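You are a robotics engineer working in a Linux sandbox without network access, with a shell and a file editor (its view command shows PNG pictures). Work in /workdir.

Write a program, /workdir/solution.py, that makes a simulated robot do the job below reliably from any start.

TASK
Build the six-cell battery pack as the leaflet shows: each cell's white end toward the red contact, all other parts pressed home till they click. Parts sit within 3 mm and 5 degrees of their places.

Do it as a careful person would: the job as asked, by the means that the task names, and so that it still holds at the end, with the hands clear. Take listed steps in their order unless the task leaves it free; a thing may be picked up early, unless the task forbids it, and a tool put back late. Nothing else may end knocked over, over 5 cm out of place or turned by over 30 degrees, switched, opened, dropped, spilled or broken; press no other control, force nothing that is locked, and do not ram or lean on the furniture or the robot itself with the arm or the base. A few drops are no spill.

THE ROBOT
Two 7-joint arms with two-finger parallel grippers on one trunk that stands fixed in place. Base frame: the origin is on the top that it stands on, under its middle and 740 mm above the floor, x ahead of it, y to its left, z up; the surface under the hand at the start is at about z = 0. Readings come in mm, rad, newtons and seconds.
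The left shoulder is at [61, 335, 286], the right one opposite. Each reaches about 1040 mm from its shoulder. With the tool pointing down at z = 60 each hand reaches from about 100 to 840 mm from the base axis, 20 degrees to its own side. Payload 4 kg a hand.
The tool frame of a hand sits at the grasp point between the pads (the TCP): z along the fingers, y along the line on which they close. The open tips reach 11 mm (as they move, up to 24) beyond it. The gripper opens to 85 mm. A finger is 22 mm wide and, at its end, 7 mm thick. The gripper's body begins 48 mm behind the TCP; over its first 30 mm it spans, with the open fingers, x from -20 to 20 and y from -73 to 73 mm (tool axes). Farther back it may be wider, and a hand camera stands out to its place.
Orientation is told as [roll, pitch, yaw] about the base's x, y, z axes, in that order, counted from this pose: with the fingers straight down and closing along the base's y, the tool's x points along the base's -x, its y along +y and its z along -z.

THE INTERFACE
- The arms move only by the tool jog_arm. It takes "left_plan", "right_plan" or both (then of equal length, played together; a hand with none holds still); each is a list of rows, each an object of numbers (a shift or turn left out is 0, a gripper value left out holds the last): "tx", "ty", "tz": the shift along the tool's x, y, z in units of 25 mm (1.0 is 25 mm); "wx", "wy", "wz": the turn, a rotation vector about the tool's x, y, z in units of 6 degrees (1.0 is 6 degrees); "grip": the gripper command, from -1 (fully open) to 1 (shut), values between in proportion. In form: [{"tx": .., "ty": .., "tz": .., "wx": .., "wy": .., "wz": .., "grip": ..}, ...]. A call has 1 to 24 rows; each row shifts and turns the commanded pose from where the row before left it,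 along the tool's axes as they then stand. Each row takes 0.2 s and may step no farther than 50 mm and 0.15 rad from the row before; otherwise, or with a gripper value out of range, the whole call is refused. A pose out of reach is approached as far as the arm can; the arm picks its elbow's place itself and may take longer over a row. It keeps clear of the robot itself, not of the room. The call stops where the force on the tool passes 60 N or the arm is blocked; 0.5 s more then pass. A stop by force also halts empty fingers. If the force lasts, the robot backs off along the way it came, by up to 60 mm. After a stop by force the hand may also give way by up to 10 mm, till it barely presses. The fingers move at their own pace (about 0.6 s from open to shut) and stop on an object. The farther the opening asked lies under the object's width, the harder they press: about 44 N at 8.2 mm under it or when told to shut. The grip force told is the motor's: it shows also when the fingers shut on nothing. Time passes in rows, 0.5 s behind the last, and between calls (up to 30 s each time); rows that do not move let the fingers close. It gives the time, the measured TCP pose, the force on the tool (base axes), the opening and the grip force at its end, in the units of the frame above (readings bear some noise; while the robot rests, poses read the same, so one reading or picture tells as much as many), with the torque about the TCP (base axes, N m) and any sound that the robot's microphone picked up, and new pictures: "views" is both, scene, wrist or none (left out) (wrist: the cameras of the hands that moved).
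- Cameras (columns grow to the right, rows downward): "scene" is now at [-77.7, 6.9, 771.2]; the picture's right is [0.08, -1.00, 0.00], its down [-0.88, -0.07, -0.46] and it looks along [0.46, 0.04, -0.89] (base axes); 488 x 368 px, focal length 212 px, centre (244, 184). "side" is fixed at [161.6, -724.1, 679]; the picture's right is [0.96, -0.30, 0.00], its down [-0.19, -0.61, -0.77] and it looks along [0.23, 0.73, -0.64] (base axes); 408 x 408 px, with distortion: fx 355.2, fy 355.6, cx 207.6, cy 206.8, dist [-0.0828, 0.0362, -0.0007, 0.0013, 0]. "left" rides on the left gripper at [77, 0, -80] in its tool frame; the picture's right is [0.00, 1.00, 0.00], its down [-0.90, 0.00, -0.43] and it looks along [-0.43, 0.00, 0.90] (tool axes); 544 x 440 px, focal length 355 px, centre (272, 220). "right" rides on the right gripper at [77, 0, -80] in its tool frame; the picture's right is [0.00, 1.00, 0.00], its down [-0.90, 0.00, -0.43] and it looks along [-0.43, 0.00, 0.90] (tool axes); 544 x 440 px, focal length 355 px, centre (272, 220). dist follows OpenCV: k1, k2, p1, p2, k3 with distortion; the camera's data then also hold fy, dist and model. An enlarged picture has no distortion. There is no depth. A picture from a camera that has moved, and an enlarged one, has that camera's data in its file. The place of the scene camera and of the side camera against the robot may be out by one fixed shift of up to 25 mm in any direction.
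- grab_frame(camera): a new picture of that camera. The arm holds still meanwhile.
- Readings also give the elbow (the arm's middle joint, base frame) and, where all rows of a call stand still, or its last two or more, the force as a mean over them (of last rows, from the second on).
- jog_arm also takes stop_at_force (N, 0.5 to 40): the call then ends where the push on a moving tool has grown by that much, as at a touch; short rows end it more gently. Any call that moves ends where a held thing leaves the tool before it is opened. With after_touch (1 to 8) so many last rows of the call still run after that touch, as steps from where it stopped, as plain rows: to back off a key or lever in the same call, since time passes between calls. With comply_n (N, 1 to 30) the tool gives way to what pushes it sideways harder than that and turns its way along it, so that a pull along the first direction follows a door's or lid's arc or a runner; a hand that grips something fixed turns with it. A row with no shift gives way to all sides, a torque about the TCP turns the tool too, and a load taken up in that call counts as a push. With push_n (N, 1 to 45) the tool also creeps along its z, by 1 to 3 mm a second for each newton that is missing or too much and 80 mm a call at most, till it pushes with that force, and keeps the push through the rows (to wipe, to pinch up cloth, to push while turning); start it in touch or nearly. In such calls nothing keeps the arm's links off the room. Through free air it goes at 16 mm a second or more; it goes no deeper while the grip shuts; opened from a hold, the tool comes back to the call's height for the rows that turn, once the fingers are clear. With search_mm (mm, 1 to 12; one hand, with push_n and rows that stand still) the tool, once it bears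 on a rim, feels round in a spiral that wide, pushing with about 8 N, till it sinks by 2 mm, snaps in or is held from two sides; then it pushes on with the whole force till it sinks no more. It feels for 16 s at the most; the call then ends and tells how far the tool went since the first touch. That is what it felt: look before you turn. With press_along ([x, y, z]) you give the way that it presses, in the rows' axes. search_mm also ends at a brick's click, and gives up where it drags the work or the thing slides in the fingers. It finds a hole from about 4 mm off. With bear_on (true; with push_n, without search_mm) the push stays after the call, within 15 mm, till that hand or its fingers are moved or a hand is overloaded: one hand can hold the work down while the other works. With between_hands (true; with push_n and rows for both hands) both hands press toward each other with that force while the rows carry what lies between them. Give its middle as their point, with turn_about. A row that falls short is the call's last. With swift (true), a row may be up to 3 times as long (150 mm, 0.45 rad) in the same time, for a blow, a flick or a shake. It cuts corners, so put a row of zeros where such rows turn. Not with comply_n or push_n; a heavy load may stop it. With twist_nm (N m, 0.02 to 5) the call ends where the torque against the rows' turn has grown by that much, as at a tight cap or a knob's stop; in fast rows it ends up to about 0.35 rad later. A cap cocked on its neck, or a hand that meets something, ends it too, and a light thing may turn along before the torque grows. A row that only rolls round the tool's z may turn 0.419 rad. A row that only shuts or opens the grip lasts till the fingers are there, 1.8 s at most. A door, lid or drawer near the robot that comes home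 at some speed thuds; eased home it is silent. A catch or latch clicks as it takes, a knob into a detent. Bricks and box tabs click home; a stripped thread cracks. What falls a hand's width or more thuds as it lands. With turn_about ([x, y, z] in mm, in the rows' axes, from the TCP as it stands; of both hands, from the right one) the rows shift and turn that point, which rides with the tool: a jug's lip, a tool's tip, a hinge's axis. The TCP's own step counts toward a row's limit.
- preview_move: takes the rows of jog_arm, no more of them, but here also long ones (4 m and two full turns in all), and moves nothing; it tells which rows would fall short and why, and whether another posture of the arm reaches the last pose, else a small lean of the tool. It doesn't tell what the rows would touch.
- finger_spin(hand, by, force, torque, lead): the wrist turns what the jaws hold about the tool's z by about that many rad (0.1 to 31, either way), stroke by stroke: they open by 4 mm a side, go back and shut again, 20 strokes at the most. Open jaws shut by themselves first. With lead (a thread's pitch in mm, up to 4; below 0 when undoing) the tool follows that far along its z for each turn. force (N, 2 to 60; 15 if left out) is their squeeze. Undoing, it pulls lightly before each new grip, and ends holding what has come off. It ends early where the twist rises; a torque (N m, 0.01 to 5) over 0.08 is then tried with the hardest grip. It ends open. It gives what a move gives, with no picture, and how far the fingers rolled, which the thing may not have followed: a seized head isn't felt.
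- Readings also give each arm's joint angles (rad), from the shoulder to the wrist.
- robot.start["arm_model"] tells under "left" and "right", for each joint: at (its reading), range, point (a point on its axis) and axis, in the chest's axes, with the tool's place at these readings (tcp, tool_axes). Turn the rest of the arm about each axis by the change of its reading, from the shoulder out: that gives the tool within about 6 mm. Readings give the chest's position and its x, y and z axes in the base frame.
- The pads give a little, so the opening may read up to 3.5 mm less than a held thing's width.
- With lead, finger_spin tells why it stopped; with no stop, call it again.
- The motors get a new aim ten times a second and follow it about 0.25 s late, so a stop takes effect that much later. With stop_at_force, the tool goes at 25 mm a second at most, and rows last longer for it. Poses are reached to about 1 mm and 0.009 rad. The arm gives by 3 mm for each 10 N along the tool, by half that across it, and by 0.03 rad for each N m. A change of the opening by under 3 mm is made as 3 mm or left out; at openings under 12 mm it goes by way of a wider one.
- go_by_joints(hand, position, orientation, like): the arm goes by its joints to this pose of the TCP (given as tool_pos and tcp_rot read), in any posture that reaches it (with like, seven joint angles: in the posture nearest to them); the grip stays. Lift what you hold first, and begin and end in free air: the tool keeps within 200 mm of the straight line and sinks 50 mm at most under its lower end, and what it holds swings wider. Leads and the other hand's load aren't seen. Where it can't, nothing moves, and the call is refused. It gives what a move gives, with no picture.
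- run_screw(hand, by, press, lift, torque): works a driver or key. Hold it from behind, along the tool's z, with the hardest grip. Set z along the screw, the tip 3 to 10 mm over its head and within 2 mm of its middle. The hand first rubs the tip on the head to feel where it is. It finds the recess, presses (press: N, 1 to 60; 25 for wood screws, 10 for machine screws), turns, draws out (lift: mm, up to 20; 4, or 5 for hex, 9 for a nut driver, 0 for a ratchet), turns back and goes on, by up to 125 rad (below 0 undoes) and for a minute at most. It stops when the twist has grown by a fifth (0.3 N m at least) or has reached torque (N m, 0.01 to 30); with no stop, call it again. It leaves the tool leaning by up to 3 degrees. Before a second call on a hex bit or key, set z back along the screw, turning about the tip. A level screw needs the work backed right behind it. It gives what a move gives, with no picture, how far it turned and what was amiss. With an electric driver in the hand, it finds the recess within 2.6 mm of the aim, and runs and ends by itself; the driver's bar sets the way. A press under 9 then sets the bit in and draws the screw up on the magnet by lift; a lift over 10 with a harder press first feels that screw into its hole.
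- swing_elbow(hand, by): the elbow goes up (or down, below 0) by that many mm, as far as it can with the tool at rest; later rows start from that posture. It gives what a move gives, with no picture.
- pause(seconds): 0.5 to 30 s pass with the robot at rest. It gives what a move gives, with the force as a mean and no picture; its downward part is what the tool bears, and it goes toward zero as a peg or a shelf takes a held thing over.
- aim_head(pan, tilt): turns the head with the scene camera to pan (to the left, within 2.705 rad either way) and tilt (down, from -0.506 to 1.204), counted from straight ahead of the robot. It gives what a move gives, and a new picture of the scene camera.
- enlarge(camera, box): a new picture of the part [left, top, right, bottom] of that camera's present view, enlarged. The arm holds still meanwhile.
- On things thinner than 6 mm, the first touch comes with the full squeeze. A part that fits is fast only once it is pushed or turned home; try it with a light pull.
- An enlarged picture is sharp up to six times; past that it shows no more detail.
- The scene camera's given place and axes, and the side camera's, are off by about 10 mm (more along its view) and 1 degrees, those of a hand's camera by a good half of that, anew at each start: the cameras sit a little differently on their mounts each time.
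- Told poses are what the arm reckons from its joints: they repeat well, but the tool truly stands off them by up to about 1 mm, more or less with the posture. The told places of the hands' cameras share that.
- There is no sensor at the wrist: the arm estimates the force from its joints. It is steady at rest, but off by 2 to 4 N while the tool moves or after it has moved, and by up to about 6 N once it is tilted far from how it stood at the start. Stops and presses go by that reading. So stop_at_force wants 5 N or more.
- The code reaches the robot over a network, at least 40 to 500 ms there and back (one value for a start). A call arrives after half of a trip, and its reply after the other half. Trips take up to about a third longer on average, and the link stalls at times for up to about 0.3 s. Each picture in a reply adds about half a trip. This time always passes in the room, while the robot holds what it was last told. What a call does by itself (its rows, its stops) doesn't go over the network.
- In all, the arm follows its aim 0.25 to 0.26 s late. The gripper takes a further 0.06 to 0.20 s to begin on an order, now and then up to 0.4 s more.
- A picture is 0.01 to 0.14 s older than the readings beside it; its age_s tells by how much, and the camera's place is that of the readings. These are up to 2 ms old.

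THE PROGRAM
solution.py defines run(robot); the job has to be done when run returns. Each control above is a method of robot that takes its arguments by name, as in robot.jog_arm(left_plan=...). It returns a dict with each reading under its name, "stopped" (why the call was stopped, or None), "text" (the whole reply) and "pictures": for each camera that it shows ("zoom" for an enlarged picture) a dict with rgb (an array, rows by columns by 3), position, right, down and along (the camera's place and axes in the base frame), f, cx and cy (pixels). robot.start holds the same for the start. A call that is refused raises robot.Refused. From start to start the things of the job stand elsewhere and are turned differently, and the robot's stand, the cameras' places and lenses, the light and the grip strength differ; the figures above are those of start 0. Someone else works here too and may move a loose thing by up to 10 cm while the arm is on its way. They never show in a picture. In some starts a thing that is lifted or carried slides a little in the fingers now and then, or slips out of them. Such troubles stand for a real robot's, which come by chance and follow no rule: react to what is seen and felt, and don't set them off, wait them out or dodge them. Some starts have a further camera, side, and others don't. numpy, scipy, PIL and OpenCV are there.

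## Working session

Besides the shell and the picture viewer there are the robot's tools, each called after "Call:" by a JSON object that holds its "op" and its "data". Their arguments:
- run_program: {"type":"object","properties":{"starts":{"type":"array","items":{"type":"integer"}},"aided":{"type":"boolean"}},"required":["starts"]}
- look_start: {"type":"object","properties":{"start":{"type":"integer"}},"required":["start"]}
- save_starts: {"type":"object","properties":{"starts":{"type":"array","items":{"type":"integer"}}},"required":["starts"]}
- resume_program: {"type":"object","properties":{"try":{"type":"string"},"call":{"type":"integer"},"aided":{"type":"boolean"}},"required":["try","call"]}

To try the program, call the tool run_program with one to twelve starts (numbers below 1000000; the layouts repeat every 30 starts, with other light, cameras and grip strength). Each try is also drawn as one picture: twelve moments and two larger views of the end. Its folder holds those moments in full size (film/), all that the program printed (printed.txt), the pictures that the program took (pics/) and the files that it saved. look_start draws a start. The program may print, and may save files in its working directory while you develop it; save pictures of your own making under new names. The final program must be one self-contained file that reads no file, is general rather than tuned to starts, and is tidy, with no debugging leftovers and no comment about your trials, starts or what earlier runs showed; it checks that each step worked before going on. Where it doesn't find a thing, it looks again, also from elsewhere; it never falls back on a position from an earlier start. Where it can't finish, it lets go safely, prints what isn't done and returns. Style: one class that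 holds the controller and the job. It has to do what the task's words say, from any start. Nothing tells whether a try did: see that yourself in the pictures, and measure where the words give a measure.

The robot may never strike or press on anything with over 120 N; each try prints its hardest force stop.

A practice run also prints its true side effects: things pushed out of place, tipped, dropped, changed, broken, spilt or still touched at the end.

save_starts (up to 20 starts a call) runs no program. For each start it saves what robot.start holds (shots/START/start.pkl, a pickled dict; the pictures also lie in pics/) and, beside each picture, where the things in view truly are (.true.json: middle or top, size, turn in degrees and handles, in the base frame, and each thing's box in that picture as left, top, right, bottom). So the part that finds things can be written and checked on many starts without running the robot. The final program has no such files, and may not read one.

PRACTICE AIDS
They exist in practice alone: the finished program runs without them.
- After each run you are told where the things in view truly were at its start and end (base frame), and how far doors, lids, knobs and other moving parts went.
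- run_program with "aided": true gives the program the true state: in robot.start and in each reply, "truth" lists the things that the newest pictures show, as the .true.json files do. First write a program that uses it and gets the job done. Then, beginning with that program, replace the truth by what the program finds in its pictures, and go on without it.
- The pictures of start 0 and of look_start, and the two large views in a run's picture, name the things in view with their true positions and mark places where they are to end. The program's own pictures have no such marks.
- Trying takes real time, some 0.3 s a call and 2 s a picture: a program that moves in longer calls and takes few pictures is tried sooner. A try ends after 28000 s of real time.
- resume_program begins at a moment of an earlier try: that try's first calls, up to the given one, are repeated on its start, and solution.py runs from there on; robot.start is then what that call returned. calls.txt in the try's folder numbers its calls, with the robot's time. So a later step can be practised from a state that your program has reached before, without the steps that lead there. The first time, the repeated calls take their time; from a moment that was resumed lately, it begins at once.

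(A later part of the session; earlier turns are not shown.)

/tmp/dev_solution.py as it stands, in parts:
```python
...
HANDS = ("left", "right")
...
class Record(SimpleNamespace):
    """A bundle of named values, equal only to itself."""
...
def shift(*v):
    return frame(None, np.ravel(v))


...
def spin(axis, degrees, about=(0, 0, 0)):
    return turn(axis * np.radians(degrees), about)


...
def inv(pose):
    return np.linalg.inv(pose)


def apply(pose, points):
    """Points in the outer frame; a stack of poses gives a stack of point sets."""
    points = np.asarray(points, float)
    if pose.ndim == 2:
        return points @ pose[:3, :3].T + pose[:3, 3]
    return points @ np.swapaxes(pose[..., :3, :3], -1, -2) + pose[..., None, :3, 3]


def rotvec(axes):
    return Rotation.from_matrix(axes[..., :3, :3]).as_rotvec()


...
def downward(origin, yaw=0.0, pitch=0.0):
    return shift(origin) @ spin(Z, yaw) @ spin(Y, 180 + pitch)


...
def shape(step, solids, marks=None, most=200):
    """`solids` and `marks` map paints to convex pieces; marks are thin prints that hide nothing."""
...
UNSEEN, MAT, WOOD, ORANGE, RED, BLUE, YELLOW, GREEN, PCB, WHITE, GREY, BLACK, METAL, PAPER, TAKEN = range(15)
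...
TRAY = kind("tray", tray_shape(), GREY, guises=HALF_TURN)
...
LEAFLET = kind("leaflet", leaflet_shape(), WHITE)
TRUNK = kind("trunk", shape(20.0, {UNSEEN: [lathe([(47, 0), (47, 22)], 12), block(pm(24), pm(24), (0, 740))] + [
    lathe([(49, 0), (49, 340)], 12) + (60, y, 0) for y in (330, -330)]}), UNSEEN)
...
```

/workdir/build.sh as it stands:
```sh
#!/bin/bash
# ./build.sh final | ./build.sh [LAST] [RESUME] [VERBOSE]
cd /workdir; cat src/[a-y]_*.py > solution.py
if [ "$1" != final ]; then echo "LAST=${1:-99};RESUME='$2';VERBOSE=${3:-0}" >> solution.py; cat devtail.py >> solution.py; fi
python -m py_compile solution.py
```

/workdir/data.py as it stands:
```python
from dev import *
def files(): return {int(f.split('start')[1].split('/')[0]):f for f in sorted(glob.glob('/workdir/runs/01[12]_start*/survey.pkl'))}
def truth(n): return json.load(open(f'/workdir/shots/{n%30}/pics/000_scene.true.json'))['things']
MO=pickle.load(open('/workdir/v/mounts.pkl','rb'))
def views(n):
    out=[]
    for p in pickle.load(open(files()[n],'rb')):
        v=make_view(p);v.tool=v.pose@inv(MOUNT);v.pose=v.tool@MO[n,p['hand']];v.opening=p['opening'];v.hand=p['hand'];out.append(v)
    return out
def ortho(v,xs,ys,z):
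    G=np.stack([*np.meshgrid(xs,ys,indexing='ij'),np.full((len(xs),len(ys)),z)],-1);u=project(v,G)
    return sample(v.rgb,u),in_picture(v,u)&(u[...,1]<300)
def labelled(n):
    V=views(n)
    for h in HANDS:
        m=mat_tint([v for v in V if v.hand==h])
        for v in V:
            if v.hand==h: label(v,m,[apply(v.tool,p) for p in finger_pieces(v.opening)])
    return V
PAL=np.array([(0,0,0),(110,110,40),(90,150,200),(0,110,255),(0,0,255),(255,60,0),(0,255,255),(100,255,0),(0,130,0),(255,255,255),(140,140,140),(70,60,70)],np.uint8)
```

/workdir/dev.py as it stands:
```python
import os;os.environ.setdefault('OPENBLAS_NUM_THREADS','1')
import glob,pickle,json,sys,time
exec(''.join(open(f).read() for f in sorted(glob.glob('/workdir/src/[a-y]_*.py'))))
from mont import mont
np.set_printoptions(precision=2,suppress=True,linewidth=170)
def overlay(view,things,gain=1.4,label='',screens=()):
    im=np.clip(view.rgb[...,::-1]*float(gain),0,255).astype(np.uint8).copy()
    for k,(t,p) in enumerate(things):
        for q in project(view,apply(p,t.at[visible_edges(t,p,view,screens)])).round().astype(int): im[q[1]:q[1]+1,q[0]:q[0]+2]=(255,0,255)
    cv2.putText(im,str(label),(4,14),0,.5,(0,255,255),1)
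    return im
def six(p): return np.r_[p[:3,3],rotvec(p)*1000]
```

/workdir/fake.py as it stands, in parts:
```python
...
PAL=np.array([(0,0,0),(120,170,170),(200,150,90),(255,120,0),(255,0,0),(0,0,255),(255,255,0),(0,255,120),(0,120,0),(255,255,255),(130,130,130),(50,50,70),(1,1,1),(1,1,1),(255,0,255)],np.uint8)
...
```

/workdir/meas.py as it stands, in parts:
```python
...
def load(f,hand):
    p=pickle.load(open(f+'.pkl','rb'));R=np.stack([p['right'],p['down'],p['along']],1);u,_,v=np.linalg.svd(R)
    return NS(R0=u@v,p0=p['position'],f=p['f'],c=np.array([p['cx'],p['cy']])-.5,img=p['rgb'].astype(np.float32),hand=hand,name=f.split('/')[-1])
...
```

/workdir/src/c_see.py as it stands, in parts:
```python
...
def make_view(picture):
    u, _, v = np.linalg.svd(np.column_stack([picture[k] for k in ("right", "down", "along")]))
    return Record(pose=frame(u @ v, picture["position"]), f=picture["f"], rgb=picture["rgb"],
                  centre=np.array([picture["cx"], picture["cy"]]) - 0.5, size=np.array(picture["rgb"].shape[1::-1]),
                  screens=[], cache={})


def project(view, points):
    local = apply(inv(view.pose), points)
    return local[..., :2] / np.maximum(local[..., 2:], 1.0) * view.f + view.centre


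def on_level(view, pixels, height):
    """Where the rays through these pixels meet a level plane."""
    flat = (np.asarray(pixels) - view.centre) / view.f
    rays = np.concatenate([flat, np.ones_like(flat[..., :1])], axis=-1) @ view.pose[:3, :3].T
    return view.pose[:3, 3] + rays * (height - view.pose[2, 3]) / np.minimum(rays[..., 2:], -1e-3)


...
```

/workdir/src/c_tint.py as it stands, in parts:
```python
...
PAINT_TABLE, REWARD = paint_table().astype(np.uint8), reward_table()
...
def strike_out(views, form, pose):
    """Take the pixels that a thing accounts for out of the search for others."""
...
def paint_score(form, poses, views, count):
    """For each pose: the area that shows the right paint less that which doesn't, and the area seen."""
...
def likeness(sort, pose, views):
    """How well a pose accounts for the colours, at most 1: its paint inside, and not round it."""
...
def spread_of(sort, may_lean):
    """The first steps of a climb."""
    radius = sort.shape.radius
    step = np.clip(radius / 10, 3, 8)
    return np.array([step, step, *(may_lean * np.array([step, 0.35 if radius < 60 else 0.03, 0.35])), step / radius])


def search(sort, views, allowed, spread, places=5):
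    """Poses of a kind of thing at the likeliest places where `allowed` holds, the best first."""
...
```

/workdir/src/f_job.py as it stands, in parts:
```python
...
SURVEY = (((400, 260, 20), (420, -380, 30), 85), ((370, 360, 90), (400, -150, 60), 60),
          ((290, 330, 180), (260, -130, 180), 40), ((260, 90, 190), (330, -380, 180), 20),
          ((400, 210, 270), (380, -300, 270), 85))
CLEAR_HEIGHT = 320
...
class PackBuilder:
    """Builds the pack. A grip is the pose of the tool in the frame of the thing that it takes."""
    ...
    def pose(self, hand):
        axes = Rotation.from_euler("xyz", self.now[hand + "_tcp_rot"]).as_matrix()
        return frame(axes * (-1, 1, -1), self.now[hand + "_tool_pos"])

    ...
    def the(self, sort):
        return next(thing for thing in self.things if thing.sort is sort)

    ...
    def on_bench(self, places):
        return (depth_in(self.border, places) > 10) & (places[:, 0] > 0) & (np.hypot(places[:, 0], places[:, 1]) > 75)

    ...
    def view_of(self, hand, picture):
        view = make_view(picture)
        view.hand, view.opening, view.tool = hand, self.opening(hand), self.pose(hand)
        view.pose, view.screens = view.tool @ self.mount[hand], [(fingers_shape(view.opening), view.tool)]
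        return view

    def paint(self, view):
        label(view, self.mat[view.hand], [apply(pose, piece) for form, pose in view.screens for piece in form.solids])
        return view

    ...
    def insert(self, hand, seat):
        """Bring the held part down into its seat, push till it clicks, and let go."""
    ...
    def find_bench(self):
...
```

View /workdir/runs/032_start57/film.png

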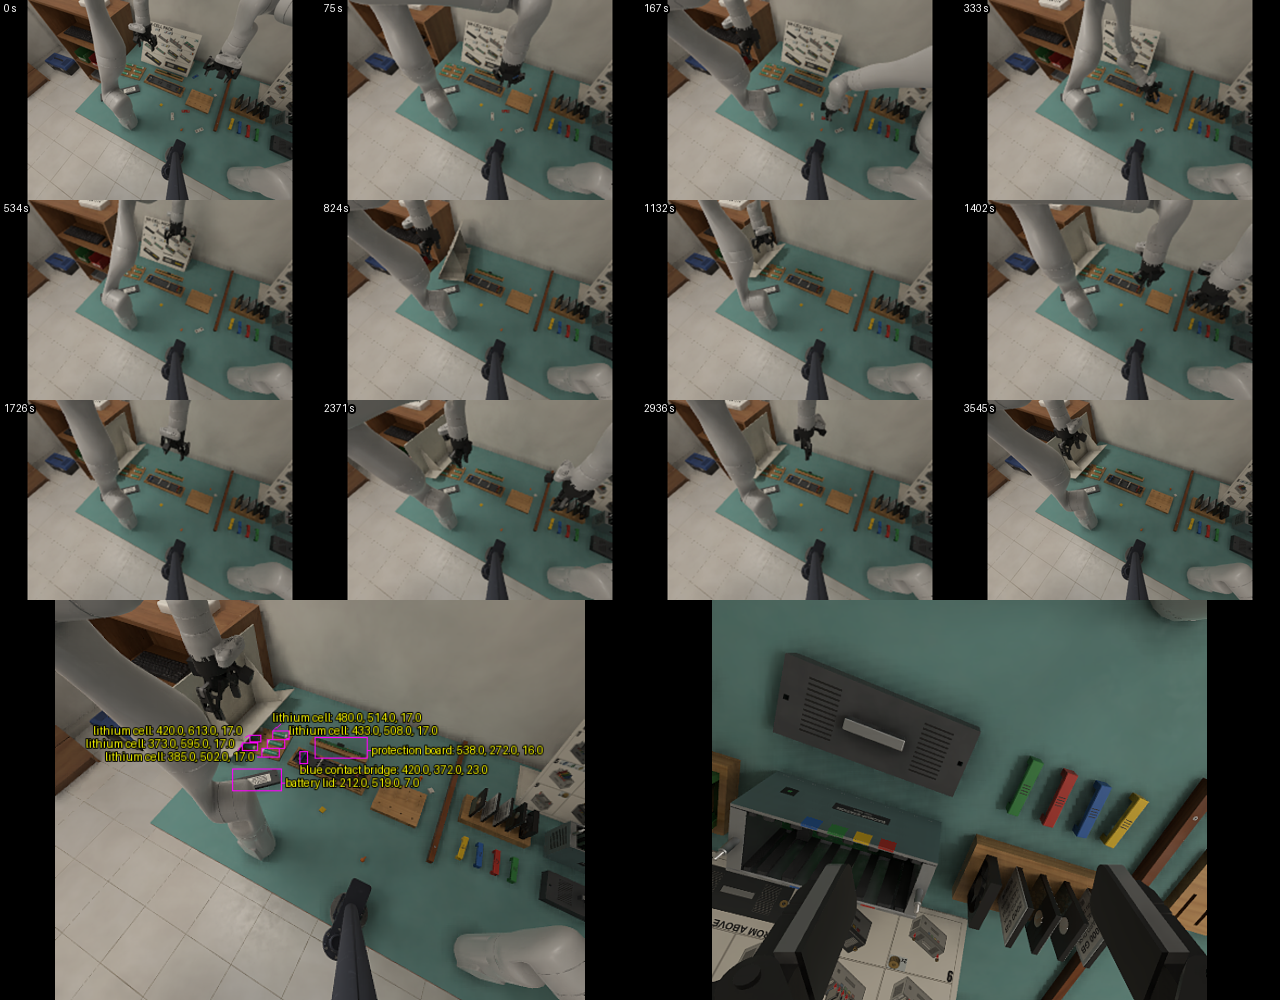

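```bash
cd /workdir && cat t_stock2.py; sed -n 1,60p fake.py; grep -n "def search" -B1 -A42 src/c_tint.py; grep -n "def likeness" -A28 src/c_tint.py; grep -n "def mat_border" -A22 src/c_tint.py; sed -n '/def take_stock/,/def viewpoint/p' src/f_job.py
```

```text
from fake import *
NAMES={'cell':'lithium cell','red bridge':'red contact bridge','blue bridge':'blue contact bridge','white bridge':'white contact bridge','board':'protection board','yellow fuse':'yellow fuse','thermal switch':'white thermal switch','lid':'battery lid','pin':'locking pin'}
for n in map(int,sys.argv[1:]):
    if os.path.exists(f'/tmp/b{n}.pkl'): os.remove(f'/tmp/b{n}.pkl')
    t0=time.time();b=cached(n);bad=[];E=[]
    for t in b.things:
        if t.lost: bad.append(t.sort.name+' lost');continue
        if t.sort.name in NAMES:
            c=[x['centre'] for x in truth(n) if x['name']==NAMES[t.sort.name]]
            if not c: continue
            d=np.linalg.norm((np.array(c)-apply(t.pose,t.sort.shape.middle))[:,:2],axis=1).min();E.append(d)
            if d>6: bad.append('%s %.0f'%(t.sort.name,d))
    print(n,'%.1f'%np.median(E),bad,round(time.time()-t0),end=' | ',flush=True)
from offline import *
class Fake:
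    class Refused(Exception): pass
    def __init__(s,b): s.b=b;s.now=dict(b.now,text='',stopped=None);s.P={h:b.pose(h) for h in HANDS};s.t=0
    def put(s,h,P,q):
        s.P[h]=P;s.now=dict(s.now);s.now.update({h+'_tool_pos':P[:3,3].tolist(),h+'_tcp_rot':Rotation.from_matrix(P[:3,:3]*(-1,1,-1)).as_euler('xyz').tolist(),h+'_joint angles':list(q),'text':''});return s.now
    def go_by_joints(s,hand,position,orientation,like):
        s.t+=1.2+2.86*np.abs(np.array(like)-s.now[hand+'_joint angles']).max()
        return s.put(hand,frame(Rotation.from_euler('xyz',orientation).as_matrix()*(-1,1,-1),position),like)
    def jog_arm(s,**k):
        h=next(h for h in HANDS if h+'_plan' in k);P=s.P[h];g=None
        for r in k[h+'_plan']:
            P=P@frame(turn(np.radians([6*r.get('w'+a,0) for a in 'xyz']))[:3,:3],[25*r.get('t'+a,0) for a in 'xyz']);g=r.get('grip',g)
        s.t+=.8+.2*len(k[h+'_plan']);Q=postures(h,P);n=s.put(h,P,Q[np.abs(Q-s.now[h+'_joint angles']).max(1).argmin()])
        if g is not None: n[h+'_opening']=max((1-g)*42.6,s.width if g==1 else 0)
        if 'push_n' in k: n['text']='heard: snap'
        return n
def dry(n,verbose=False,last=99):
    b=cached(n);R=b.robot=Fake(b);out=[]
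    for t in b.things:
        if not t.lost: t.pose=canonical(t.sort,t.pose)
    b.look=lambda h,*a:Record(hand=h,pose=b.pose(h)@MOUNT,tool=b.pose(h));b.locate=lambda *a:True;b.refit=lambda h,p,pose:pose;b.measure_hold=lambda h:setattr(b.held[h],'sure',True)
    b.sight_seat=lambda h,p,s:(b.the(TRAY).pose@s,None);b.finish=lambda *a:True
    PackBuilder.examine.__globals__.update(contact_side=lambda *a:np.eye(4),fit_together=lambda *a:Record(pose=0,views=0))
    def wrap(name,f):
        g=getattr(b,name)
        def w(*a): f(*a);return g(*a)
        setattr(b,name,w)
    def tk(h,p,pose,q): R.width=q.width;out.append('%s%s%d/%d'%('' if q.exact else 'ROUGH',h[0],q.width,tilt(pose@q.grip)))
    wrap('take',tk);wrap('put_down',lambda h:out.append('DOWN'))
    H=[]
    def hp(h,q,*a):
        if b.held[h]: H.append(apply(sweep(h,b.angles(h),q)@inv(b.held[h].grip),b.held[h].part.sort.shape.middle[None])[:,0,2])
    wrap('hop',hp)
    adv=b.advance
    def advance(*a):
        try: return adv(*a)
        except Mishap as e:
            if verbose: raise RuntimeError(e)
            out.append('!'+str(e)[9:22]);raise
    b.advance=advance;dry.b=b;t0=time.time()
    import io,contextlib
    with contextlib.redirect_stdout(io.StringIO()):
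        for sort,seats in leaflet_steps()[:last]:
            out.append('|'+sort.name.split()[-1][:2])
            part=min((t for t in b.things if t.sort is sort and not t.home),key=lambda t:t.lost)
            if part.lost: part.home=True;out.append('lost');continue
            if not b.mount_part(sort,seats):
                out.append('FAIL');b.held=dict.fromkeys(HANDS);part.home=True;part.pose=b.the(TRAY).pose@seats[0]
    out=[k+('x%d'%c if c>1 else '') for k,c in ((k,len(list(g))) for k,g in itertools.groupby(out))]
    print(n,' '.join(out),'heights',np.percentile(np.concatenate(H),(50,75,90,100)).round(),len(np.concatenate(H)),'sim',round(R.t),'cpu',round(time.time()-t0),flush=True)
if __name__=='__main__':
    for n in sys.argv[1:]: dry(int(n))

_t=open('/workdir/devtail.py').read();exec(_t[_t.index('def _restore'):_t.index("_wrap('mount_part'")])
def state(f): return _restore(PackBuilder(Record(start=pickle.load(open('/workdir/shots/0/start.pkl','rb')),Refused=KeyError)),'/workdir/runs/'+f)
def dump(f):
    import glob
    f=glob.glob('/workdir/runs/'+f+'*.pkl')[0];d=pickle.load(open(f,'rb'));K={s.name:s for s,_ in STOCK}
    b=PackBuilder(Record(start=pickle.load(open('/workdir/shots/0/start.pkl','rb')),Refused=KeyError));b.mat=d['mat']
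206-
207:def search(sort, views, allowed, spread, places=5):
208-    """Poses of a kind of thing at the likeliest places where `allowed` holds, the best first."""
209-    form, poses, found = sort.shape, seeds(sort, views, allowed), []
210-    for count, keep in ((30, 4000), (150, 4000)):
211-        net = np.concatenate([paint_score(form, part, views, count)[0]
212-                              for part in np.array_split(poses, len(poses) // 5000 + 1)])
213-        poses = poses[np.argsort(-net)[:keep]]
214-    while len(poses) and len(found) < places:
215-        middles = apply(poses, form.middle[None])[:, 0]
216-        near = np.linalg.norm(middles - middles[0], axis=1) < np.clip(0.9 * form.radius, 14, 60)
217-        group, poses = poses[near], poses[~near]
218-        starts = []
219-        while len(group) and len(starts) < 5:
220-            starts.append(group[0])
221-            group = group[np.einsum("nij,ij->n", group[:, :3, :3], group[0, :3, :3]) < 2.7]
222-        pose = climb(form, np.array(starts), showing(views, form, starts[0]), spread)[0]
223-        found.append(max((pose @ guise for guise in sort.guises), key=lambda pose: likeness(sort, pose, views)))
224-    return sorted((pose for pose in found if form.radius > 60 or allowed(apply(pose, form.middle[None]))[0]),
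225-                  key=lambda pose: -likeness(sort, pose, views))
226-
227-
228-def mat_border(views):
229-    """Lines round the mat, as planes, and its greatest x and y."""
230-    seen = []
231-    for view in views:
232-        _, parts, sizes, _ = cv2.connectedComponentsWithStats((view.paint == MAT).astype(np.uint8))
233-        rows, columns = np.nonzero(((sizes[:, 4] > 0.04 * parts.size)[parts] & (parts > 0))[::4, ::4])
234-        seen.append(on_level(view, np.column_stack([columns, rows]) * 4, 0)[:, :2])
235-    hull = ConvexHull(np.vstack(seen))
236-    return np.insert(hull.equations, 2, 0, axis=1), *hull.max_bound
237-
238-
239-def contact_side(pose, views, screens):
240-    """The turn that brings the narrow face of a fuse that has the two contacts to the top; None if unsure."""
241-    sides = [spin(X, angle) for angle in range(0, 360, 90)]
242-    spots = grid(np.linspace(-1.6, 1.6, 17), (-7.6, -5, -2.2, 2.2, 5, 7.6), np.linspace(-0.5, 0.5, 6))
243-    spots = np.column_stack([spots[:, 0], spots[:, 1] + spots[:, 2], np.full(len(spots), 9.5)])
244-    marks = np.full(4, np.nan)
245-    for (k, side), view in itertools.product(enumerate(sides), views):
246-        points, eye = apply(pose @ side, spots), view.pose[:3, 3]
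247-        if unit(eye - points.mean(axis=0)) @ (pose @ side)[:3, 2] > 0.25 and not any(
248-                screened(*screen, points, eye).any() for screen in screens + view.screens):
249-            shades = np.log(sample(view.rgb, project(view, points)[None]) + 8.0).reshape(17, 2, 3, 6, 3).mean(axis=3)
139:def likeness(sort, pose, views):
140-    """How well a pose accounts for the colours, at most 1: its paint inside, and not round it."""
141-    net, seen = (value[0] for value in paint_score(sort.shape, pose[None], views, 3000))
142-    stray = ring = 0
143-    for view in showing(views, sort.shape, pose):
144-        scale, corners = pixels_per_mm(view, apply(pose, sort.shape.middle)), apply(pose, sort.shape.corners)
145-        shown = view.paint[outline(view, corners, 4.5 * scale + 1) & ~outline(view, corners, 1.5 * scale + 1)]
146-        stray, ring = stray + np.sum(shown == sort.paint), ring + len(shown)
147-    return net / (seen + 0.12 * sort.shape.area) - stray / max(ring, 1)
148-
149-
150-def best_fit(sort, starts, views, slack, screens=(), basis=np.eye(3), reaches=FINE):
151-    """The fit, from several starts, that edges and colours together bear out best."""
152-    return max((fit(sort.shape, start, views, reaches, slack, screens, basis) for start in starts),
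153-               key=lambda found: found[1] + likeness(sort, found[0], views) / 2)
154-
155-
156-def fit_together(sort, pose, views, slack, screens):
157-    """Fit a thing to views that may each be out by a small shift; gives the views as corrected, too."""
158-    form, views = sort.shape, [Record(**vars(view)) for view in views]
159-    pose, _ = fit(form, pose, views, FINE, slack, screens)
160-    for reach in (3, 0):
161-        for view in views:
162-            basis = line_of_sight(view, apply(pose, form.middle))
163-            own, _ = max((fit(form, start, [view], FINE[2:5], (1, 1, 0.3, 1e-5, 1e-5, 1e-5), screens, basis)
164-                          for start in nudged(form, pose, view, screens, reach, basis) or [pose]), key=lambda found: found[1])
165-            view.pose = pose @ inv(own) @ view.pose
166-        pose, support = fit(form, pose, views, FINE[2:], slack, screens)
167-    return Record(pose=pose, support=support, views=views, merit=support + likeness(sort, pose, views) / 2)
228:def mat_border(views):
229-    """Lines round the mat, as planes, and its greatest x and y."""
230-    seen = []
231-    for view in views:
232-        _, parts, sizes, _ = cv2.connectedComponentsWithStats((view.paint == MAT).astype(np.uint8))
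233-        rows, columns = np.nonzero(((sizes[:, 4] > 0.04 * parts.size)[parts] & (parts > 0))[::4, ::4])
234-        seen.append(on_level(view, np.column_stack([columns, rows]) * 4, 0)[:, :2])
235-    hull = ConvexHull(np.vstack(seen))
236-    return np.insert(hull.equations, 2, 0, axis=1), *hull.max_bound
237-
238-
239-def contact_side(pose, views, screens):
240-    """The turn that brings the narrow face of a fuse that has the two contacts to the top; None if unsure."""
241-    sides = [spin(X, angle) for angle in range(0, 360, 90)]
242-    spots = grid(np.linspace(-1.6, 1.6, 17), (-7.6, -5, -2.2, 2.2, 5, 7.6), np.linspace(-0.5, 0.5, 6))
243-    spots = np.column_stack([spots[:, 0], spots[:, 1] + spots[:, 2], np.full(len(spots), 9.5)])
244-    marks = np.full(4, np.nan)
245-    for (k, side), view in itertools.product(enumerate(sides), views):
246-        points, eye = apply(pose @ side, spots), view.pose[:3, 3]
247-        if unit(eye - points.mean(axis=0)) @ (pose @ side)[:3, 2] > 0.25 and not any(
248-                screened(*screen, points, eye).any() for screen in screens + view.screens):
249-            shades = np.log(sample(view.rgb, project(view, points)[None]) + 8.0).reshape(17, 2, 3, 6, 3).mean(axis=3)
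250-            left, right = np.moveaxis(shades[:, :, 1] - (shades[:, :, 0] + shades[:, :, 2]) / 2, 1, 0)
    def take_stock(self, views, stock):
        """Find the things in the survey's pictures, and mark where the hands must not go."""
        strike_out([self.paint(view) for view in views], TRUNK.shape, np.eye(4))
        self.things, (self.border, far, left) = [], mat_border(views)
        tall = [block((far - 3, far + 300), pm(1200), (0, 1000)), block((430, far), (left - 3, left + 500), (0, 800))]
        for sort, count in stock:
            nearest = self.the(TRAY).pose[0, 3] if sort is LEAFLET and not self.the(TRAY).lost else -np.inf
            found = search(sort, views, lambda places: self.on_bench(places) & (places[:, 0] > nearest),
                           spread_of(sort, len(sort.rests) > 1 or sort is PIN), count + 3)
            if self.slots(sort) and (not found or likeness(sort, found[0], views) < 0.45):
                found = self.slots(sort)
            for _ in range(count):
                found.sort(key=lambda pose: likeness(sort, pose, views))
                lost = not found or likeness(sort, found[-1], views) < (0.1 if sort.shape.radius < 60 else -0.3)
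                self.things.append(Record(sort=sort, pose=None if lost else found.pop(), lost=lost, home=False))
                if not lost:
                    strike_out(views, sort.shape, self.things[-1].pose)
            if sort is RAIL and not self.the(RAIL).lost and not self.the(TRAY).lost:
                rail = max((self.the(RAIL).pose @ half for half in HALF_TURN),
                           key=lambda pose: pose[:3, 1] @ (pose[:3, 3] - self.the(TRAY).pose[:3, 3]))
                self.border = np.vstack([self.border, np.array([0, 1, 0, 0]) @ inv(rail)])
                tall += [apply(rail, block(pm(272), (near, 500), (0, top))) for near, top in ((35, 120), (170, 275))]
        self.keep_out = solids_of(TRUNK.shape, np.eye(4)) + solids_of(bulk(tall), np.eye(4))

    def viewpoint(self, part, views, distance, hands=HANDS):
```

```bash
cd /workdir && cat offline.py | head -70; ls runs/032_start57/pics | head -14; ls /tmp/b*.pkl; ls shots | tr '\n' ' '; python - <<'EOF'
import json,glob,os
for n in range(30):
    T={}
    for f in glob.glob(f'/workdir/shots/{n}/pics/*.true.json'):
        d=json.load(open(f)); d=d if isinstance(d,list) else d.get('things',d)
        for x in d: T.setdefault(x['name'],x)
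    g=lambda k:(T[k].get('centre') or T[k].get('middle'),T[k].get('turn',T[k].get('turn_deg'))) if k in T else None
    print(n,g('battery shell'),g('battery leaflet'))
EOF
```

```text
from data import *
def builder(n):
    f=f'/tmp/b{n}.pkl'
    start=pickle.load(open(f'/workdir/shots/{n}/start.pkl','rb'))
    b=PackBuilder(Record(start=start,Refused=KeyError));V=[]
    for p in pickle.load(open(files()[n],'rb')):
        b.now=dict(b.now);b.now[p['hand']+'_opening']=p['opening'];b.now[p['hand']+'_tool_pos']=p['tool'][:3,3];b.now[p['hand']+'_tcp_rot']=Rotation.from_matrix(p['tool'][:3,:3]*(-1,1,-1)).as_euler('xyz');V.append(b.view_of(p['hand'],p))
    b.survey=lambda t=0:V[2:] if not t else []
    b.robot.start=dict(start,pictures={v.hand:p for v,p in zip(V,pickle.load(open(files()[n],'rb'))[:2])})
    b.now=start;b.find_bench();return b,V
def plans(n):
    t=time.time();b=cached(n);print(n,'stock',round(time.time()-t),[x.sort.name for x in b.things if x.lost],end=' ')
    for sort,seats in leaflet_steps():
        part=next(x for x in b.things if x.sort is sort and not x.home);t=time.time()
        if part.lost: part.home=True;continue
        part.pose=canonical(sort,part.pose)
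        try:
            p=b.plan_pick(part,seats);c=b.seating(p.hand,part,seats,p.width,p.grip[None],.5)[0][0];m='D'
            if not np.isfinite(c):
                h=b.plan_handover(p.hand,part,p.width,p.grip,b.takeovers(OTHER[p.hand],part,seats),.8);m,c=('H%d'%h.width,h.cost) if h else ('RELAY',0)
            print('%s:%s%d t%d %.0f%s %.0f(%ds)|'%(sort.name.split()[-1][:2],p.hand[0],p.width,tilt(p.pose@p.grip),p.cost,m,c,time.time()-t),end='')
        except Mishap as e: print(sort.name,'FAIL',apply(part.pose,sort.shape.middle),end='|')
        part.pose,part.home=b.the(TRAY).pose@seats[0],True
    print(flush=True)
def cached(n):
    f=f'/tmp/b{n}.pkl';K={s.name:s for s,_ in STOCK}
    if not os.path.exists(f):
        b,V=builder(n);pickle.dump(([(t.sort.name,t.pose,t.lost) for t in b.things],b.keep_out,b.border,b.mount),open(f,'wb'))
    b=PackBuilder(Record(start=pickle.load(open(f'/workdir/shots/{n}/start.pkl','rb')),Refused=KeyError))
    T,b.keep_out,b.border,b.mount=pickle.load(open(f,'rb'));b.things=[Record(sort=K[s],pose=p,lost=l,home=False) for s,p,l in T]
    return b
if __name__=='__main__':
    for n in sys.argv[1:]: plans(int(n))
000_left.json
000_left.png
000_right.json
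000_right.png
000_scene.json
000_scene.png
000_side.json
000_side.png
006_left.json
006_left.png
010_right.json
010_right.png
015_left.json
015_left.png
/tmp/b0.pkl
/tmp/b13.pkl
/tmp/b16.pkl
/tmp/b17.pkl
/tmp/b18.pkl
/tmp/b19.pkl
/tmp/b21.pkl
/tmp/b22.pkl
/tmp/b24.pkl
/tmp/b27.pkl
/tmp/b29.pkl
/tmp/b3.pkl
/tmp/b5.pkl
/tmp/b6.pkl
/tmp/b9.pkl
0 1 10 11 12 13 14 15 16 17 18 19 2 20 21 22 23 24 25 26 27 28 29 3 4 5 6 7 8 9 0 None None
1 None None
2 None None
3 None None
4 None None
5 None None
6 None None
7 None None
8 None None
9 None None
10 None None
11 None None
12 None None
13 None None
14 None None
15 None None
16 None None
17 None None
18 None ([579.0, 15.0, 133.0], None)
19 None None
20 None None
21 None None
22 None None
23 None None
24 None None
25 None None
26 None ([621.0, 28.0, 133.0], None)
27 None None
28 None None
29 None None
```

```bash
cd /workdir && cat data.py; cat runs/032_start57/pics/006_left.json | head -c 700; echo; for f in runs/0[23][0-9]_start*/log.txt; do grep -m1 " bench " $f | python -c "
import sys,re,ast
l=sys.stdin.read()
if l:
    T=dict(ast.literal_eval(l[l.index('[('):l.index(')] [')+2]))
    print('$f'[5:-8],T['tray'][:2],T['rail'] and T['rail'][:2],T['leaflet'] and T['leaflet'][:2],end=' | ')
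"; done
```

```text
from dev import *
def files(): return {int(f.split('start')[1].split('/')[0]):f for f in sorted(glob.glob('/workdir/runs/01[12]_start*/survey.pkl'))}
def truth(n): return json.load(open(f'/workdir/shots/{n%30}/pics/000_scene.true.json'))['things']
MO=pickle.load(open('/workdir/v/mounts.pkl','rb'))
def views(n):
    out=[]
    for p in pickle.load(open(files()[n],'rb')):
        v=make_view(p);v.tool=v.pose@inv(MOUNT);v.pose=v.tool@MO[n,p['hand']];v.opening=p['opening'];v.hand=p['hand'];out.append(v)
    return out
def ortho(v,xs,ys,z):
    G=np.stack([*np.meshgrid(xs,ys,indexing='ij'),np.full((len(xs),len(ys)),z)],-1);u=project(v,G)
    return sample(v.rgb,u),in_picture(v,u)&(u[...,1]<300)
def labelled(n):
    V=views(n)
    for h in HANDS:
        m=mat_tint([v for v in V if v.hand==h])
        for v in V:
            if v.hand==h: label(v,m,[apply(v.tool,p) for p in finger_pieces(v.opening)])
    return V
PAL=np.array([(0,0,0),(110,110,40),(90,150,200),(0,110,255),(0,0,255),(255,60,0),(0,255,255),(100,255,0),(0,130,0),(255,255,255),(140,140,140),(70,60,70)],np.uint8)
{"position": [328.7, 233.9, 400.7], "right": [-0.345, 0.9386, -0.0013], "down": [0.8472, 0.312, 0.4301], "along": [0.4041, 0.1473, -0.9027], "f": 354.8, "cx": 272.0, "cy": 220.0, "age_s": 0.076}
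021_start2 [421.0, 65.0] [516.0, -365.0] [668.0, 35.0] | 021_start4 [421.0, -34.0] [522.0, -466.0] [666.0, -32.0] | 022_start1 [420.0, -36.0] [522.0, -468.0] [667.0, -10.0] | 022_start12 [420.0, 65.0] [527.0, -366.0] [674.0, 10.0] | 022_start14 [421.0, 114.0] [523.0, -316.0] [675.0, 110.0] | 022_start2 [421.0, 65.0] [511.0, -364.0] [667.0, 48.0] | 022_start7 [421.0, 65.0] [522.0, -365.0] [663.0, 85.0] | 022_start8 [421.0, -35.0] [515.0, -467.0] [682.0, -37.0] | 023_start2 [420.0, 65.0] [511.0, -365.0] [668.0, 45.0] | 024_start16 [420.0, -33.0] [524.0, -466.0] [679.0, -36.0] | 024_start2 [420.0, 65.0] [526.0, -365.0] [667.0, 17.0] | 024_start3 [420.0, 65.0] [545.0, -366.0] [680.0, 64.0] | 024_start5 [419.0, -36.0] [517.0, -467.0] [680.0, -37.0] | 024_start6 [421.0, -35.0] [529.0, -467.0] [681.0, -36.0] | 024_start8 [421.0, -35.0] [529.0, -467.0] [682.0, -35.0] | 026_start13 [369.0, -35.0] [461.0, -467.0] [630.0, -35.0] | 026_start16 [419.0, -33.0] [529.0, -466.0] [679.0, -37.0] | 026_start18 [319.0, 15.0] [421.0, -416.0] [578.0, 13.0] | 026_start21 [421.0, 65.0] [530.0, -364.0] [678.0, 65.0] | 026_start22 [370.0, -35.0] [471.0, -466.0] [630.0, -35.0] | 026_start9 [421.0, 15.0] [527.0, -417.0] [672.0, 36.0] | 028_start13 [370.0, -35.0] [471.0, -467.0] [631.0, -36.0] | 028_start30 [420.0, 15.0] [522.0, -417.0] [681.0, 12.0] | 028_start40 [421.0, -35.0] [526.0, -467.0] [681.0, -35.0] | 028_start41 [420.0, 115.0] [524.0, -316.0] [681.0, 116.0] | 028_start45 [420.0, 15.0] [529.0, -416.0] [680.0, 15.0] | 028_start47 [420.0, -35.0] [519.0, -466.0] [680.0, -36.0] | 028_start49 [370.0, 15.0] [462.0, -417.0] [624.0, 11.0] | 028_start50 [370.0, 16.0] [472.0, -415.0] [617.0, 106.0] | 031_start30 [420.0, 15.0] [522.0, -417.0] [682.0, 13.0] | 031_start45 [419.0, 15.0] [535.0, -415.0] [680.0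, 24.0] | 031_start47 [420.0, -35.0] [514.0, -467.0] [680.0, -38.0] | 032_start53 [370.0, 15.0] [461.0, -417.0] [630.0, 14.0] | 032_start54 [371.0, 65.0] [466.0, -367.0] [631.0, 67.0] | 032_start55 [420.0, 64.0] [525.0, -367.0] [681.0, 70.0] | 032_start56 [370.0, 15.0] [461.0, -417.0] [622.0, 27.0] | 032_start57 [420.0, 265.0] [520.0, -164.0] [881.0, -125.0] | 032_start58 [420.0, -35.0] [526.0, -468.0] [680.0, -38.0] | 032_start59 [419.0, -36.0] [520.0, -467.0] [679.0, -36.0] | 032_start60 [420.0, 15.0] [511.0, -417.0] [681.0, 13.0] | 
```

```bash
cd /workdir && cat > t_run.py <<'EOF'
from fake import *
def pic(f):
    d=json.load(open(f[:-4]+'.json'));d={k:np.array(v) if isinstance(v,list) else v for k,v in d.items()};d['rgb']=cv2.imread(f)[...,::-1].copy();return d
def from_run(run,go=True):
    F=sorted(glob.glob(f'/workdir/runs/{run}/pics/*_left.png')+glob.glob(f'/workdir/runs/{run}/pics/*_right.png'),key=lambda f:int(os.path.basename(f).split('_')[0]))
    S={h:pic(f'/workdir/runs/{run}/pics/000_{h}.png') for h in HANDS};P=[pic(f) for f in F[2:12]];told={};start={'pictures':S};items=[]
    for k,(*places,opening) in enumerate(SURVEY):
        for j,(h,(x,y,yaw)) in enumerate(zip(HANDS,places)):
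            T=downward((x,y,CLEAR_HEIGHT),yaw);told.setdefault(h,inv(T)@make_view(P[2*k+j]).pose);items.append((h,P[2*k+j],opening))
    def readings(h,p,o):
        T=make_view(p).pose@inv(told[h]);return {h+'_opening':o,h+'_tool_pos':T[:3,3],h+'_tcp_rot':Rotation.from_matrix(T[:3,:3]*(-1,1,-1)).as_euler('xyz')}
    for h in HANDS: start.update(readings(h,S[h],85))
    b=PackBuilder(Record(start=start,Refused=KeyError));V=[]
    for h,p,o in items:
        b.now={**b.now,**readings(h,p,o)};V.append(b.view_of(h,p))
    b.survey=lambda t=0:V if not t else [];b.now=start
    if go: b.find_bench()
    return b,V
def short(b): return ' '.join('%s%s'%(t.sort.name.split()[-1][:4],None if t.lost else t.pose[:2,3].round().astype(int).tolist()) for t in b.things)
if __name__=='__main__':
    for r in sys.argv[1:]: print(r,short(from_run(r)[0]),flush=True)
EOF
./build.sh final; cat > /tmp/t1.py <<'EOF'
import sys; sys.path.insert(0,'/workdir')
from t_run import *
b,V=from_run('032_start57');print(short(b))
for v in V:b.paint(v)
strike_out(V,TRUNK.shape,np.eye(4));strike_out(V,TRAY.shape,b.the(TRAY).pose)
F=search(LEAFLET,V,lambda p:b.on_bench(p)&(p[:,0]>420),spread_of(LEAFLET,False),6)
for p in F+[shift(680,265,0)@spin(Z,-90)]: print(p[:3,3].round(),np.degrees(rotvec(p)).round(),'%.2f'%likeness(LEAFLET,p,V),[x.round() for x in paint_score(LEAFLET.shape,p[None],V,3000)])
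print(LEAFLET.shape.area)
PAL2=np.vstack([PAL,[(200,200,200),(255,200,255),(0,0,0)]]).astype(np.uint8)
ims=[np.vstack([v.rgb[...,::-1],PAL2[v.paint]]) for v in (V[0],V[2],V[8],V[1])]
cv2.imwrite('v/a.png',cv2.resize(np.hstack(ims),None,fx=.7,fy=.7))
EOF
python /tmp/t1.py; sed -n '/^def label/,/^def likeness/p' src/c_tint.py; sed -n '/^def seeds/,/^def search/p' src/c_tint.py
```

```text
tray[420, 265] rail[520, -163] leaf[663, 360] lid[211, 520] cell[469, 607] cell[385, 502] cell[374, 596] cell[433, 509] cell[422, 603] cell[481, 516] bloc[406, -15] rack[420, 558] hold[524, 275] boar[524, 275] brid[291, 44] brid[607, 83] brid[216, 106] brid[207, -80] fuse[259, 210] swit[505, -103] pin[161, 19] pin[538, -56]
[664. 369.   0.] [  0.   0. -88.] 0.53 [array([61929.]), array([82454.])]
[665. 322.   0.] [  0.   0. -88.] 0.51 [array([63669.]), array([92667.])]
[667. 276.   0.] [  0.   0. -87.] 0.46 [array([62980.]), array([99514.])]
[659. 445.   0.] [  0.   0. -85.] 0.26 [array([43468.]), array([64235.])]
[665. 158.   0.] [ -0.  -0. -91.] 0.22 [array([38980.]), array([99623.])]
[682. 323.   0.] [  0.   0. -72.] 0.04 [array([32874.]), array([100657.])]
[680. 265.   0.] [  0.   0. -90.] -0.24 [array([32523.]), array([103366.])]
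84931.35695458454
def label(view, mat, hiding):
    """Give each pixel its paint; those behind the `hiding` pieces count as unseen."""
    tint = tints(view.rgb) - mat
    index = np.clip(tint[..., :2] * 100 + 200, 0, 399).astype(int)
    paint, light = PAINT_TABLE[index[..., 1], index[..., 0]], tint[..., 2]
    paint[(paint == GREY) & (light > -0.05)] = WHITE
    paint[((paint == GREY) & (light < -0.9)) | ((paint == WOOD) & (light < -1.05)) | (light < -1.5)] = BLACK
    square = np.ones((3, 3), np.uint8)
    solid = cv2.dilate(paint, square) == cv2.erode(paint, square)
    paint[(cv2.dilate(solid.astype(np.uint8), square) == 0) & (paint != PCB)] = UNSEEN
    for piece in hiding:
        paint[outline(view, piece, view.f / 120)] = UNSEEN
    paint[[0, -1]] = paint[:, [0, -1]] = UNSEEN
    view.paint = paint


def pixels_per_mm(view, point):
    return view.f / max(apply(inv(view.pose), point)[2], 20.0)


def showing(views, form, pose):
    """The views that show the middle of a thing, or would with a small move."""
    middle = apply(pose, form.middle)
    return [view for view in views
            if in_picture(view, project(view, middle), -0.6 * form.radius * pixels_per_mm(view, middle))]


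def strike_out(views, form, pose):
    """Take the pixels that a thing accounts for out of the search for others."""
    for view in views:
        margin = 3.5 * pixels_per_mm(view, apply(pose, form.middle))
        for paint, piece in form.painted:
            own = REWARD[paint] > (-0.3 if paint in (UNSEEN, GREEN) else 0.35)
            own[[UNSEEN, MAT]] = False
            view.paint[outline(view, apply(pose, piece), margin) & own[view.paint]] = TAKEN


def paint_score(form, poses, views, count):
    """For each pose: the area that shows the right paint less that which doesn't, and the area seen."""
    spots, normals, paints = form.spots[:count].astype(np.float32), form.normals[:count], form.paints[:count]
    spots4 = np.vstack([spots.T, np.ones(len(spots), np.float32)])
    net, seen = np.zeros((2, len(poses)))
    for view in views:
        local = inv(view.pose) @ poses
        middle = local[:, :3, :3] @ form.middle + local[:, :3, 3]
        near = np.flatnonzero(np.all(np.abs(middle[:, :2] * view.f + (view.centre - view.size / 2) * middle[:, 2:])
                                     < view.size / 2 * middle[:, 2:] + form.radius * view.f, axis=1))
        points = local[near, :3].astype(np.float32) @ spots4
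        scale = view.f / np.maximum(points[:, 2], 1)
        u, v = (np.clip(points[:, k] * scale + np.float32(view.centre[k] + 0.5), 0, view.size[k] - 1).astype(np.int32)
                for k in (0, 1))
        shown = view.paint[v, u]
        facing = np.maximum(-np.einsum("nij,ni->nj", local[near, :3, :3], unit(middle[near])) @ normals.T, 0)
        net[near] += np.sum(facing * REWARD[paints, shown], axis=1)
        seen[near] += np.sum(facing * (shown > 0), axis=1)
    return net * form.area / len(spots), seen * form.area / len(spots)


def climb(form, poses, views, spread, rounds=14, basis=np.eye(3), floor=-1.5):
    """Improve each pose by shrinking random steps of `spread` along and about the axes of `basis`."""
    random, tries = np.random.default_rng(0), 24
    for size in np.geomspace(1, 0.06, rounds):
        steps = random.normal(size=(len(poses), tries, 6)) * spread * size * (random.random((1, tries, 6)) < 0.6)
        steps[:, 0] = 0
        steps, trial = steps.reshape(-1, 6), np.repeat(poses, tries, axis=0)
        middle = apply(trial, form.middle[None])[:, 0]
        moves = stack(steps[:, 3:] @ basis.T, middle + steps[:, :3] @ basis.T)
        trial[:, :3, 3] -= middle
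        trial = moves @ trial
        trial[:, 2, 3] += np.maximum(floor - apply(trial, form.corners)[..., 2].min(axis=1), 0)
        net = paint_score(form, trial, views, 150 if size > 0.25 else 500)[0].reshape(-1, tries)
        poses = trial.reshape(-1, tries, 4, 4)[np.arange(len(poses)), net.argmax(axis=1)]
    return poses[np.argsort(-net.max(axis=1))]


def likeness(sort, pose, views):
def seeds(sort, views, allowed):
    """Resting poses at all places where the pictures show the thing's paint."""
    form, poses = sort.shape, []
    pitch = np.clip(form.radius / 8, 3, 14)
    turns = np.array([spin(Z, a) for a in np.arange(0, 360, 30 if form.radius < 20 else 12 if form.radius < 60 else 6)])
    for rest, height in itertools.product(sort.rests, sort.heights):
        lying = rest @ shift(-form.middle)
        level = height - apply(lying, form.corners)[:, 2].min()
        places = []
        for view in views:
            _, parts, sizes, _ = cv2.connectedComponentsWithStats(np.uint8(REWARD[sort.paint] > 0.35)[view.paint])
            scale = view.f / (view.pose[2, 3] - level)
            fitting = (sizes[:, 4] > 0.01 * form.area * scale ** 2) & (
                (sizes[:, 2:4].max(axis=1) < 5 * form.radius * scale) | (form.radius > 60))
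            stride = max(1, int(pitch * scale / 2))
            rows, columns = np.nonzero((fitting[parts] & (parts > 0))[::stride, ::stride])
            places.append(on_level(view, np.column_stack([columns, rows]) * stride, level))
        places = np.vstack(places)
        places = np.unique((places[allowed(places), :2] / pitch).round(), axis=0) * pitch
        found = np.tile(turns @ lying, (len(places), 1, 1))
        found[:, :3, 3] += np.repeat(np.column_stack([places, np.full(len(places), level)]), len(turns), axis=0)
        poses.append(found)
    return np.vstack(poses)


def spread_of(sort, may_lean):
    """The first steps of a climb."""
    radius = sort.shape.radius
    step = np.clip(radius / 10, 3, 8)
    return np.array([step, step, *(may_lean * np.array([step, 0.35 if radius < 60 else 0.03, 0.35])), step / radius])


def search(sort, views, allowed, spread, places=5):
```

View /workdir/v/a.png

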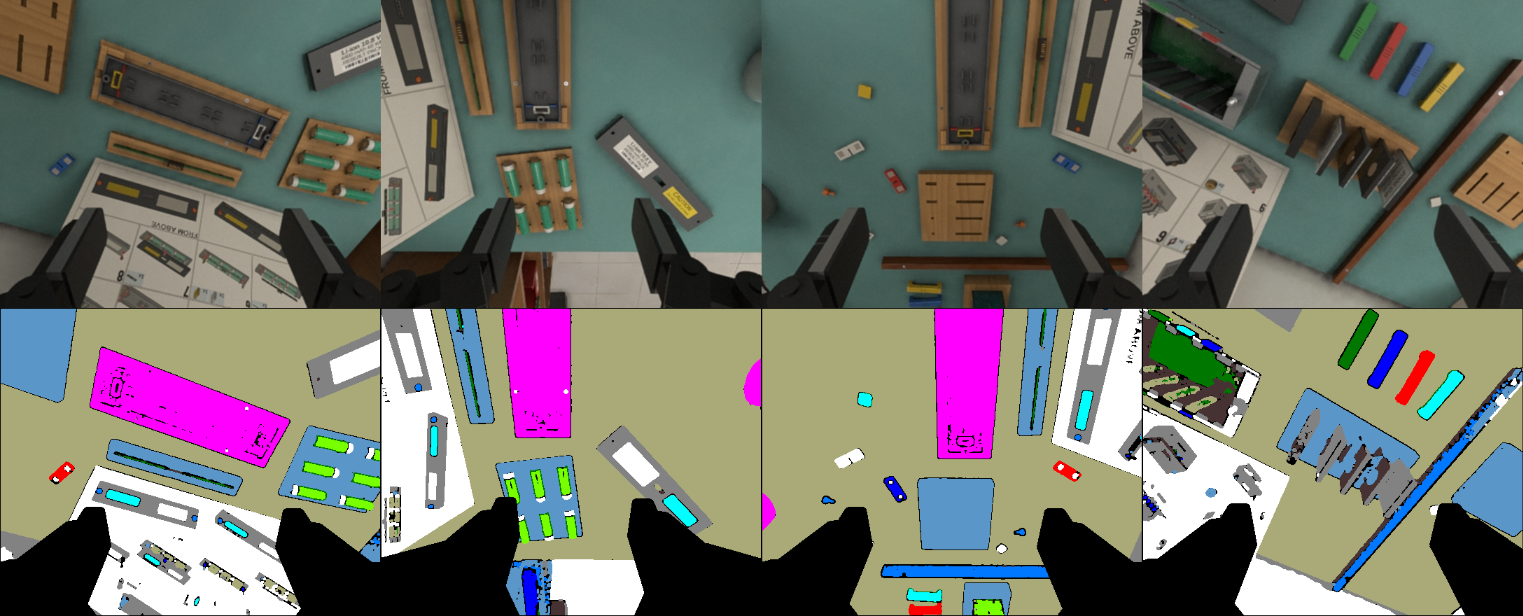

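Call:
{"op": "save_starts", "data": {"starts": [57]}}

```text
shots/57: start.pkl, pics/000_scene.true.json, pics/000_right.true.json, pics/000_left.true.json, pics/000_side.true.json
```

```bash
cd /workdir && cat > /tmp/t1.py <<'EOF'
import sys; sys.path.insert(0,'/workdir')
from t_run import *
for f in glob.glob('/workdir/shots/57/pics/*.true.json'):
    for x in json.load(open(f))['things']:
        if 'leaf' in x['name']: print(x)
b,V=from_run('032_start57')
P=shift(680,265,0)@spin(Z,-90);ims=[]
for v in (V[0],V[2],V[8]):
    im=v.rgb[...,::-1].copy()
    for paint,piece in LEAFLET.shape.painted:
        u=project(v,apply(P,piece));cv2.polylines(im,[cv2.convexHull(u.astype(np.int32))],True,(255,0,255) if paint==PAPER else (0,255,255) if paint==MAT else (0,0,255))
    ims.append(im)
cv2.imwrite('v/a.png',np.hstack(ims))
v=V[0];print(on_level(v,np.array([[137,224.],[365,305]]),0));print(on_level(V[2],np.array([[133,283.]]),0),on_level(V[8],np.array([[416,191.]]),0))
print(np.round(REWARD[[MAT,PAPER]],1))
EOF
python /tmp/t1.py
```

```text
[[570.82 138.49   0.  ]
 [584.85 466.98   0.  ]]
[[563.78 567.96   0.  ]] [[573.41 138.42   0.  ]]
[[ 0.   1.  -0.5 -1.  -1.  -1.  -1.  -1.  -1.  -1.  -1.  -1.  -1.  -1.  -0.5]
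 [ 0.  -1.  -0.5 -0.2 -0.2 -0.2 -0.2 -0.2 -0.2  1.   0.5 -0.2 -0.2  1.  -0.2]]
```

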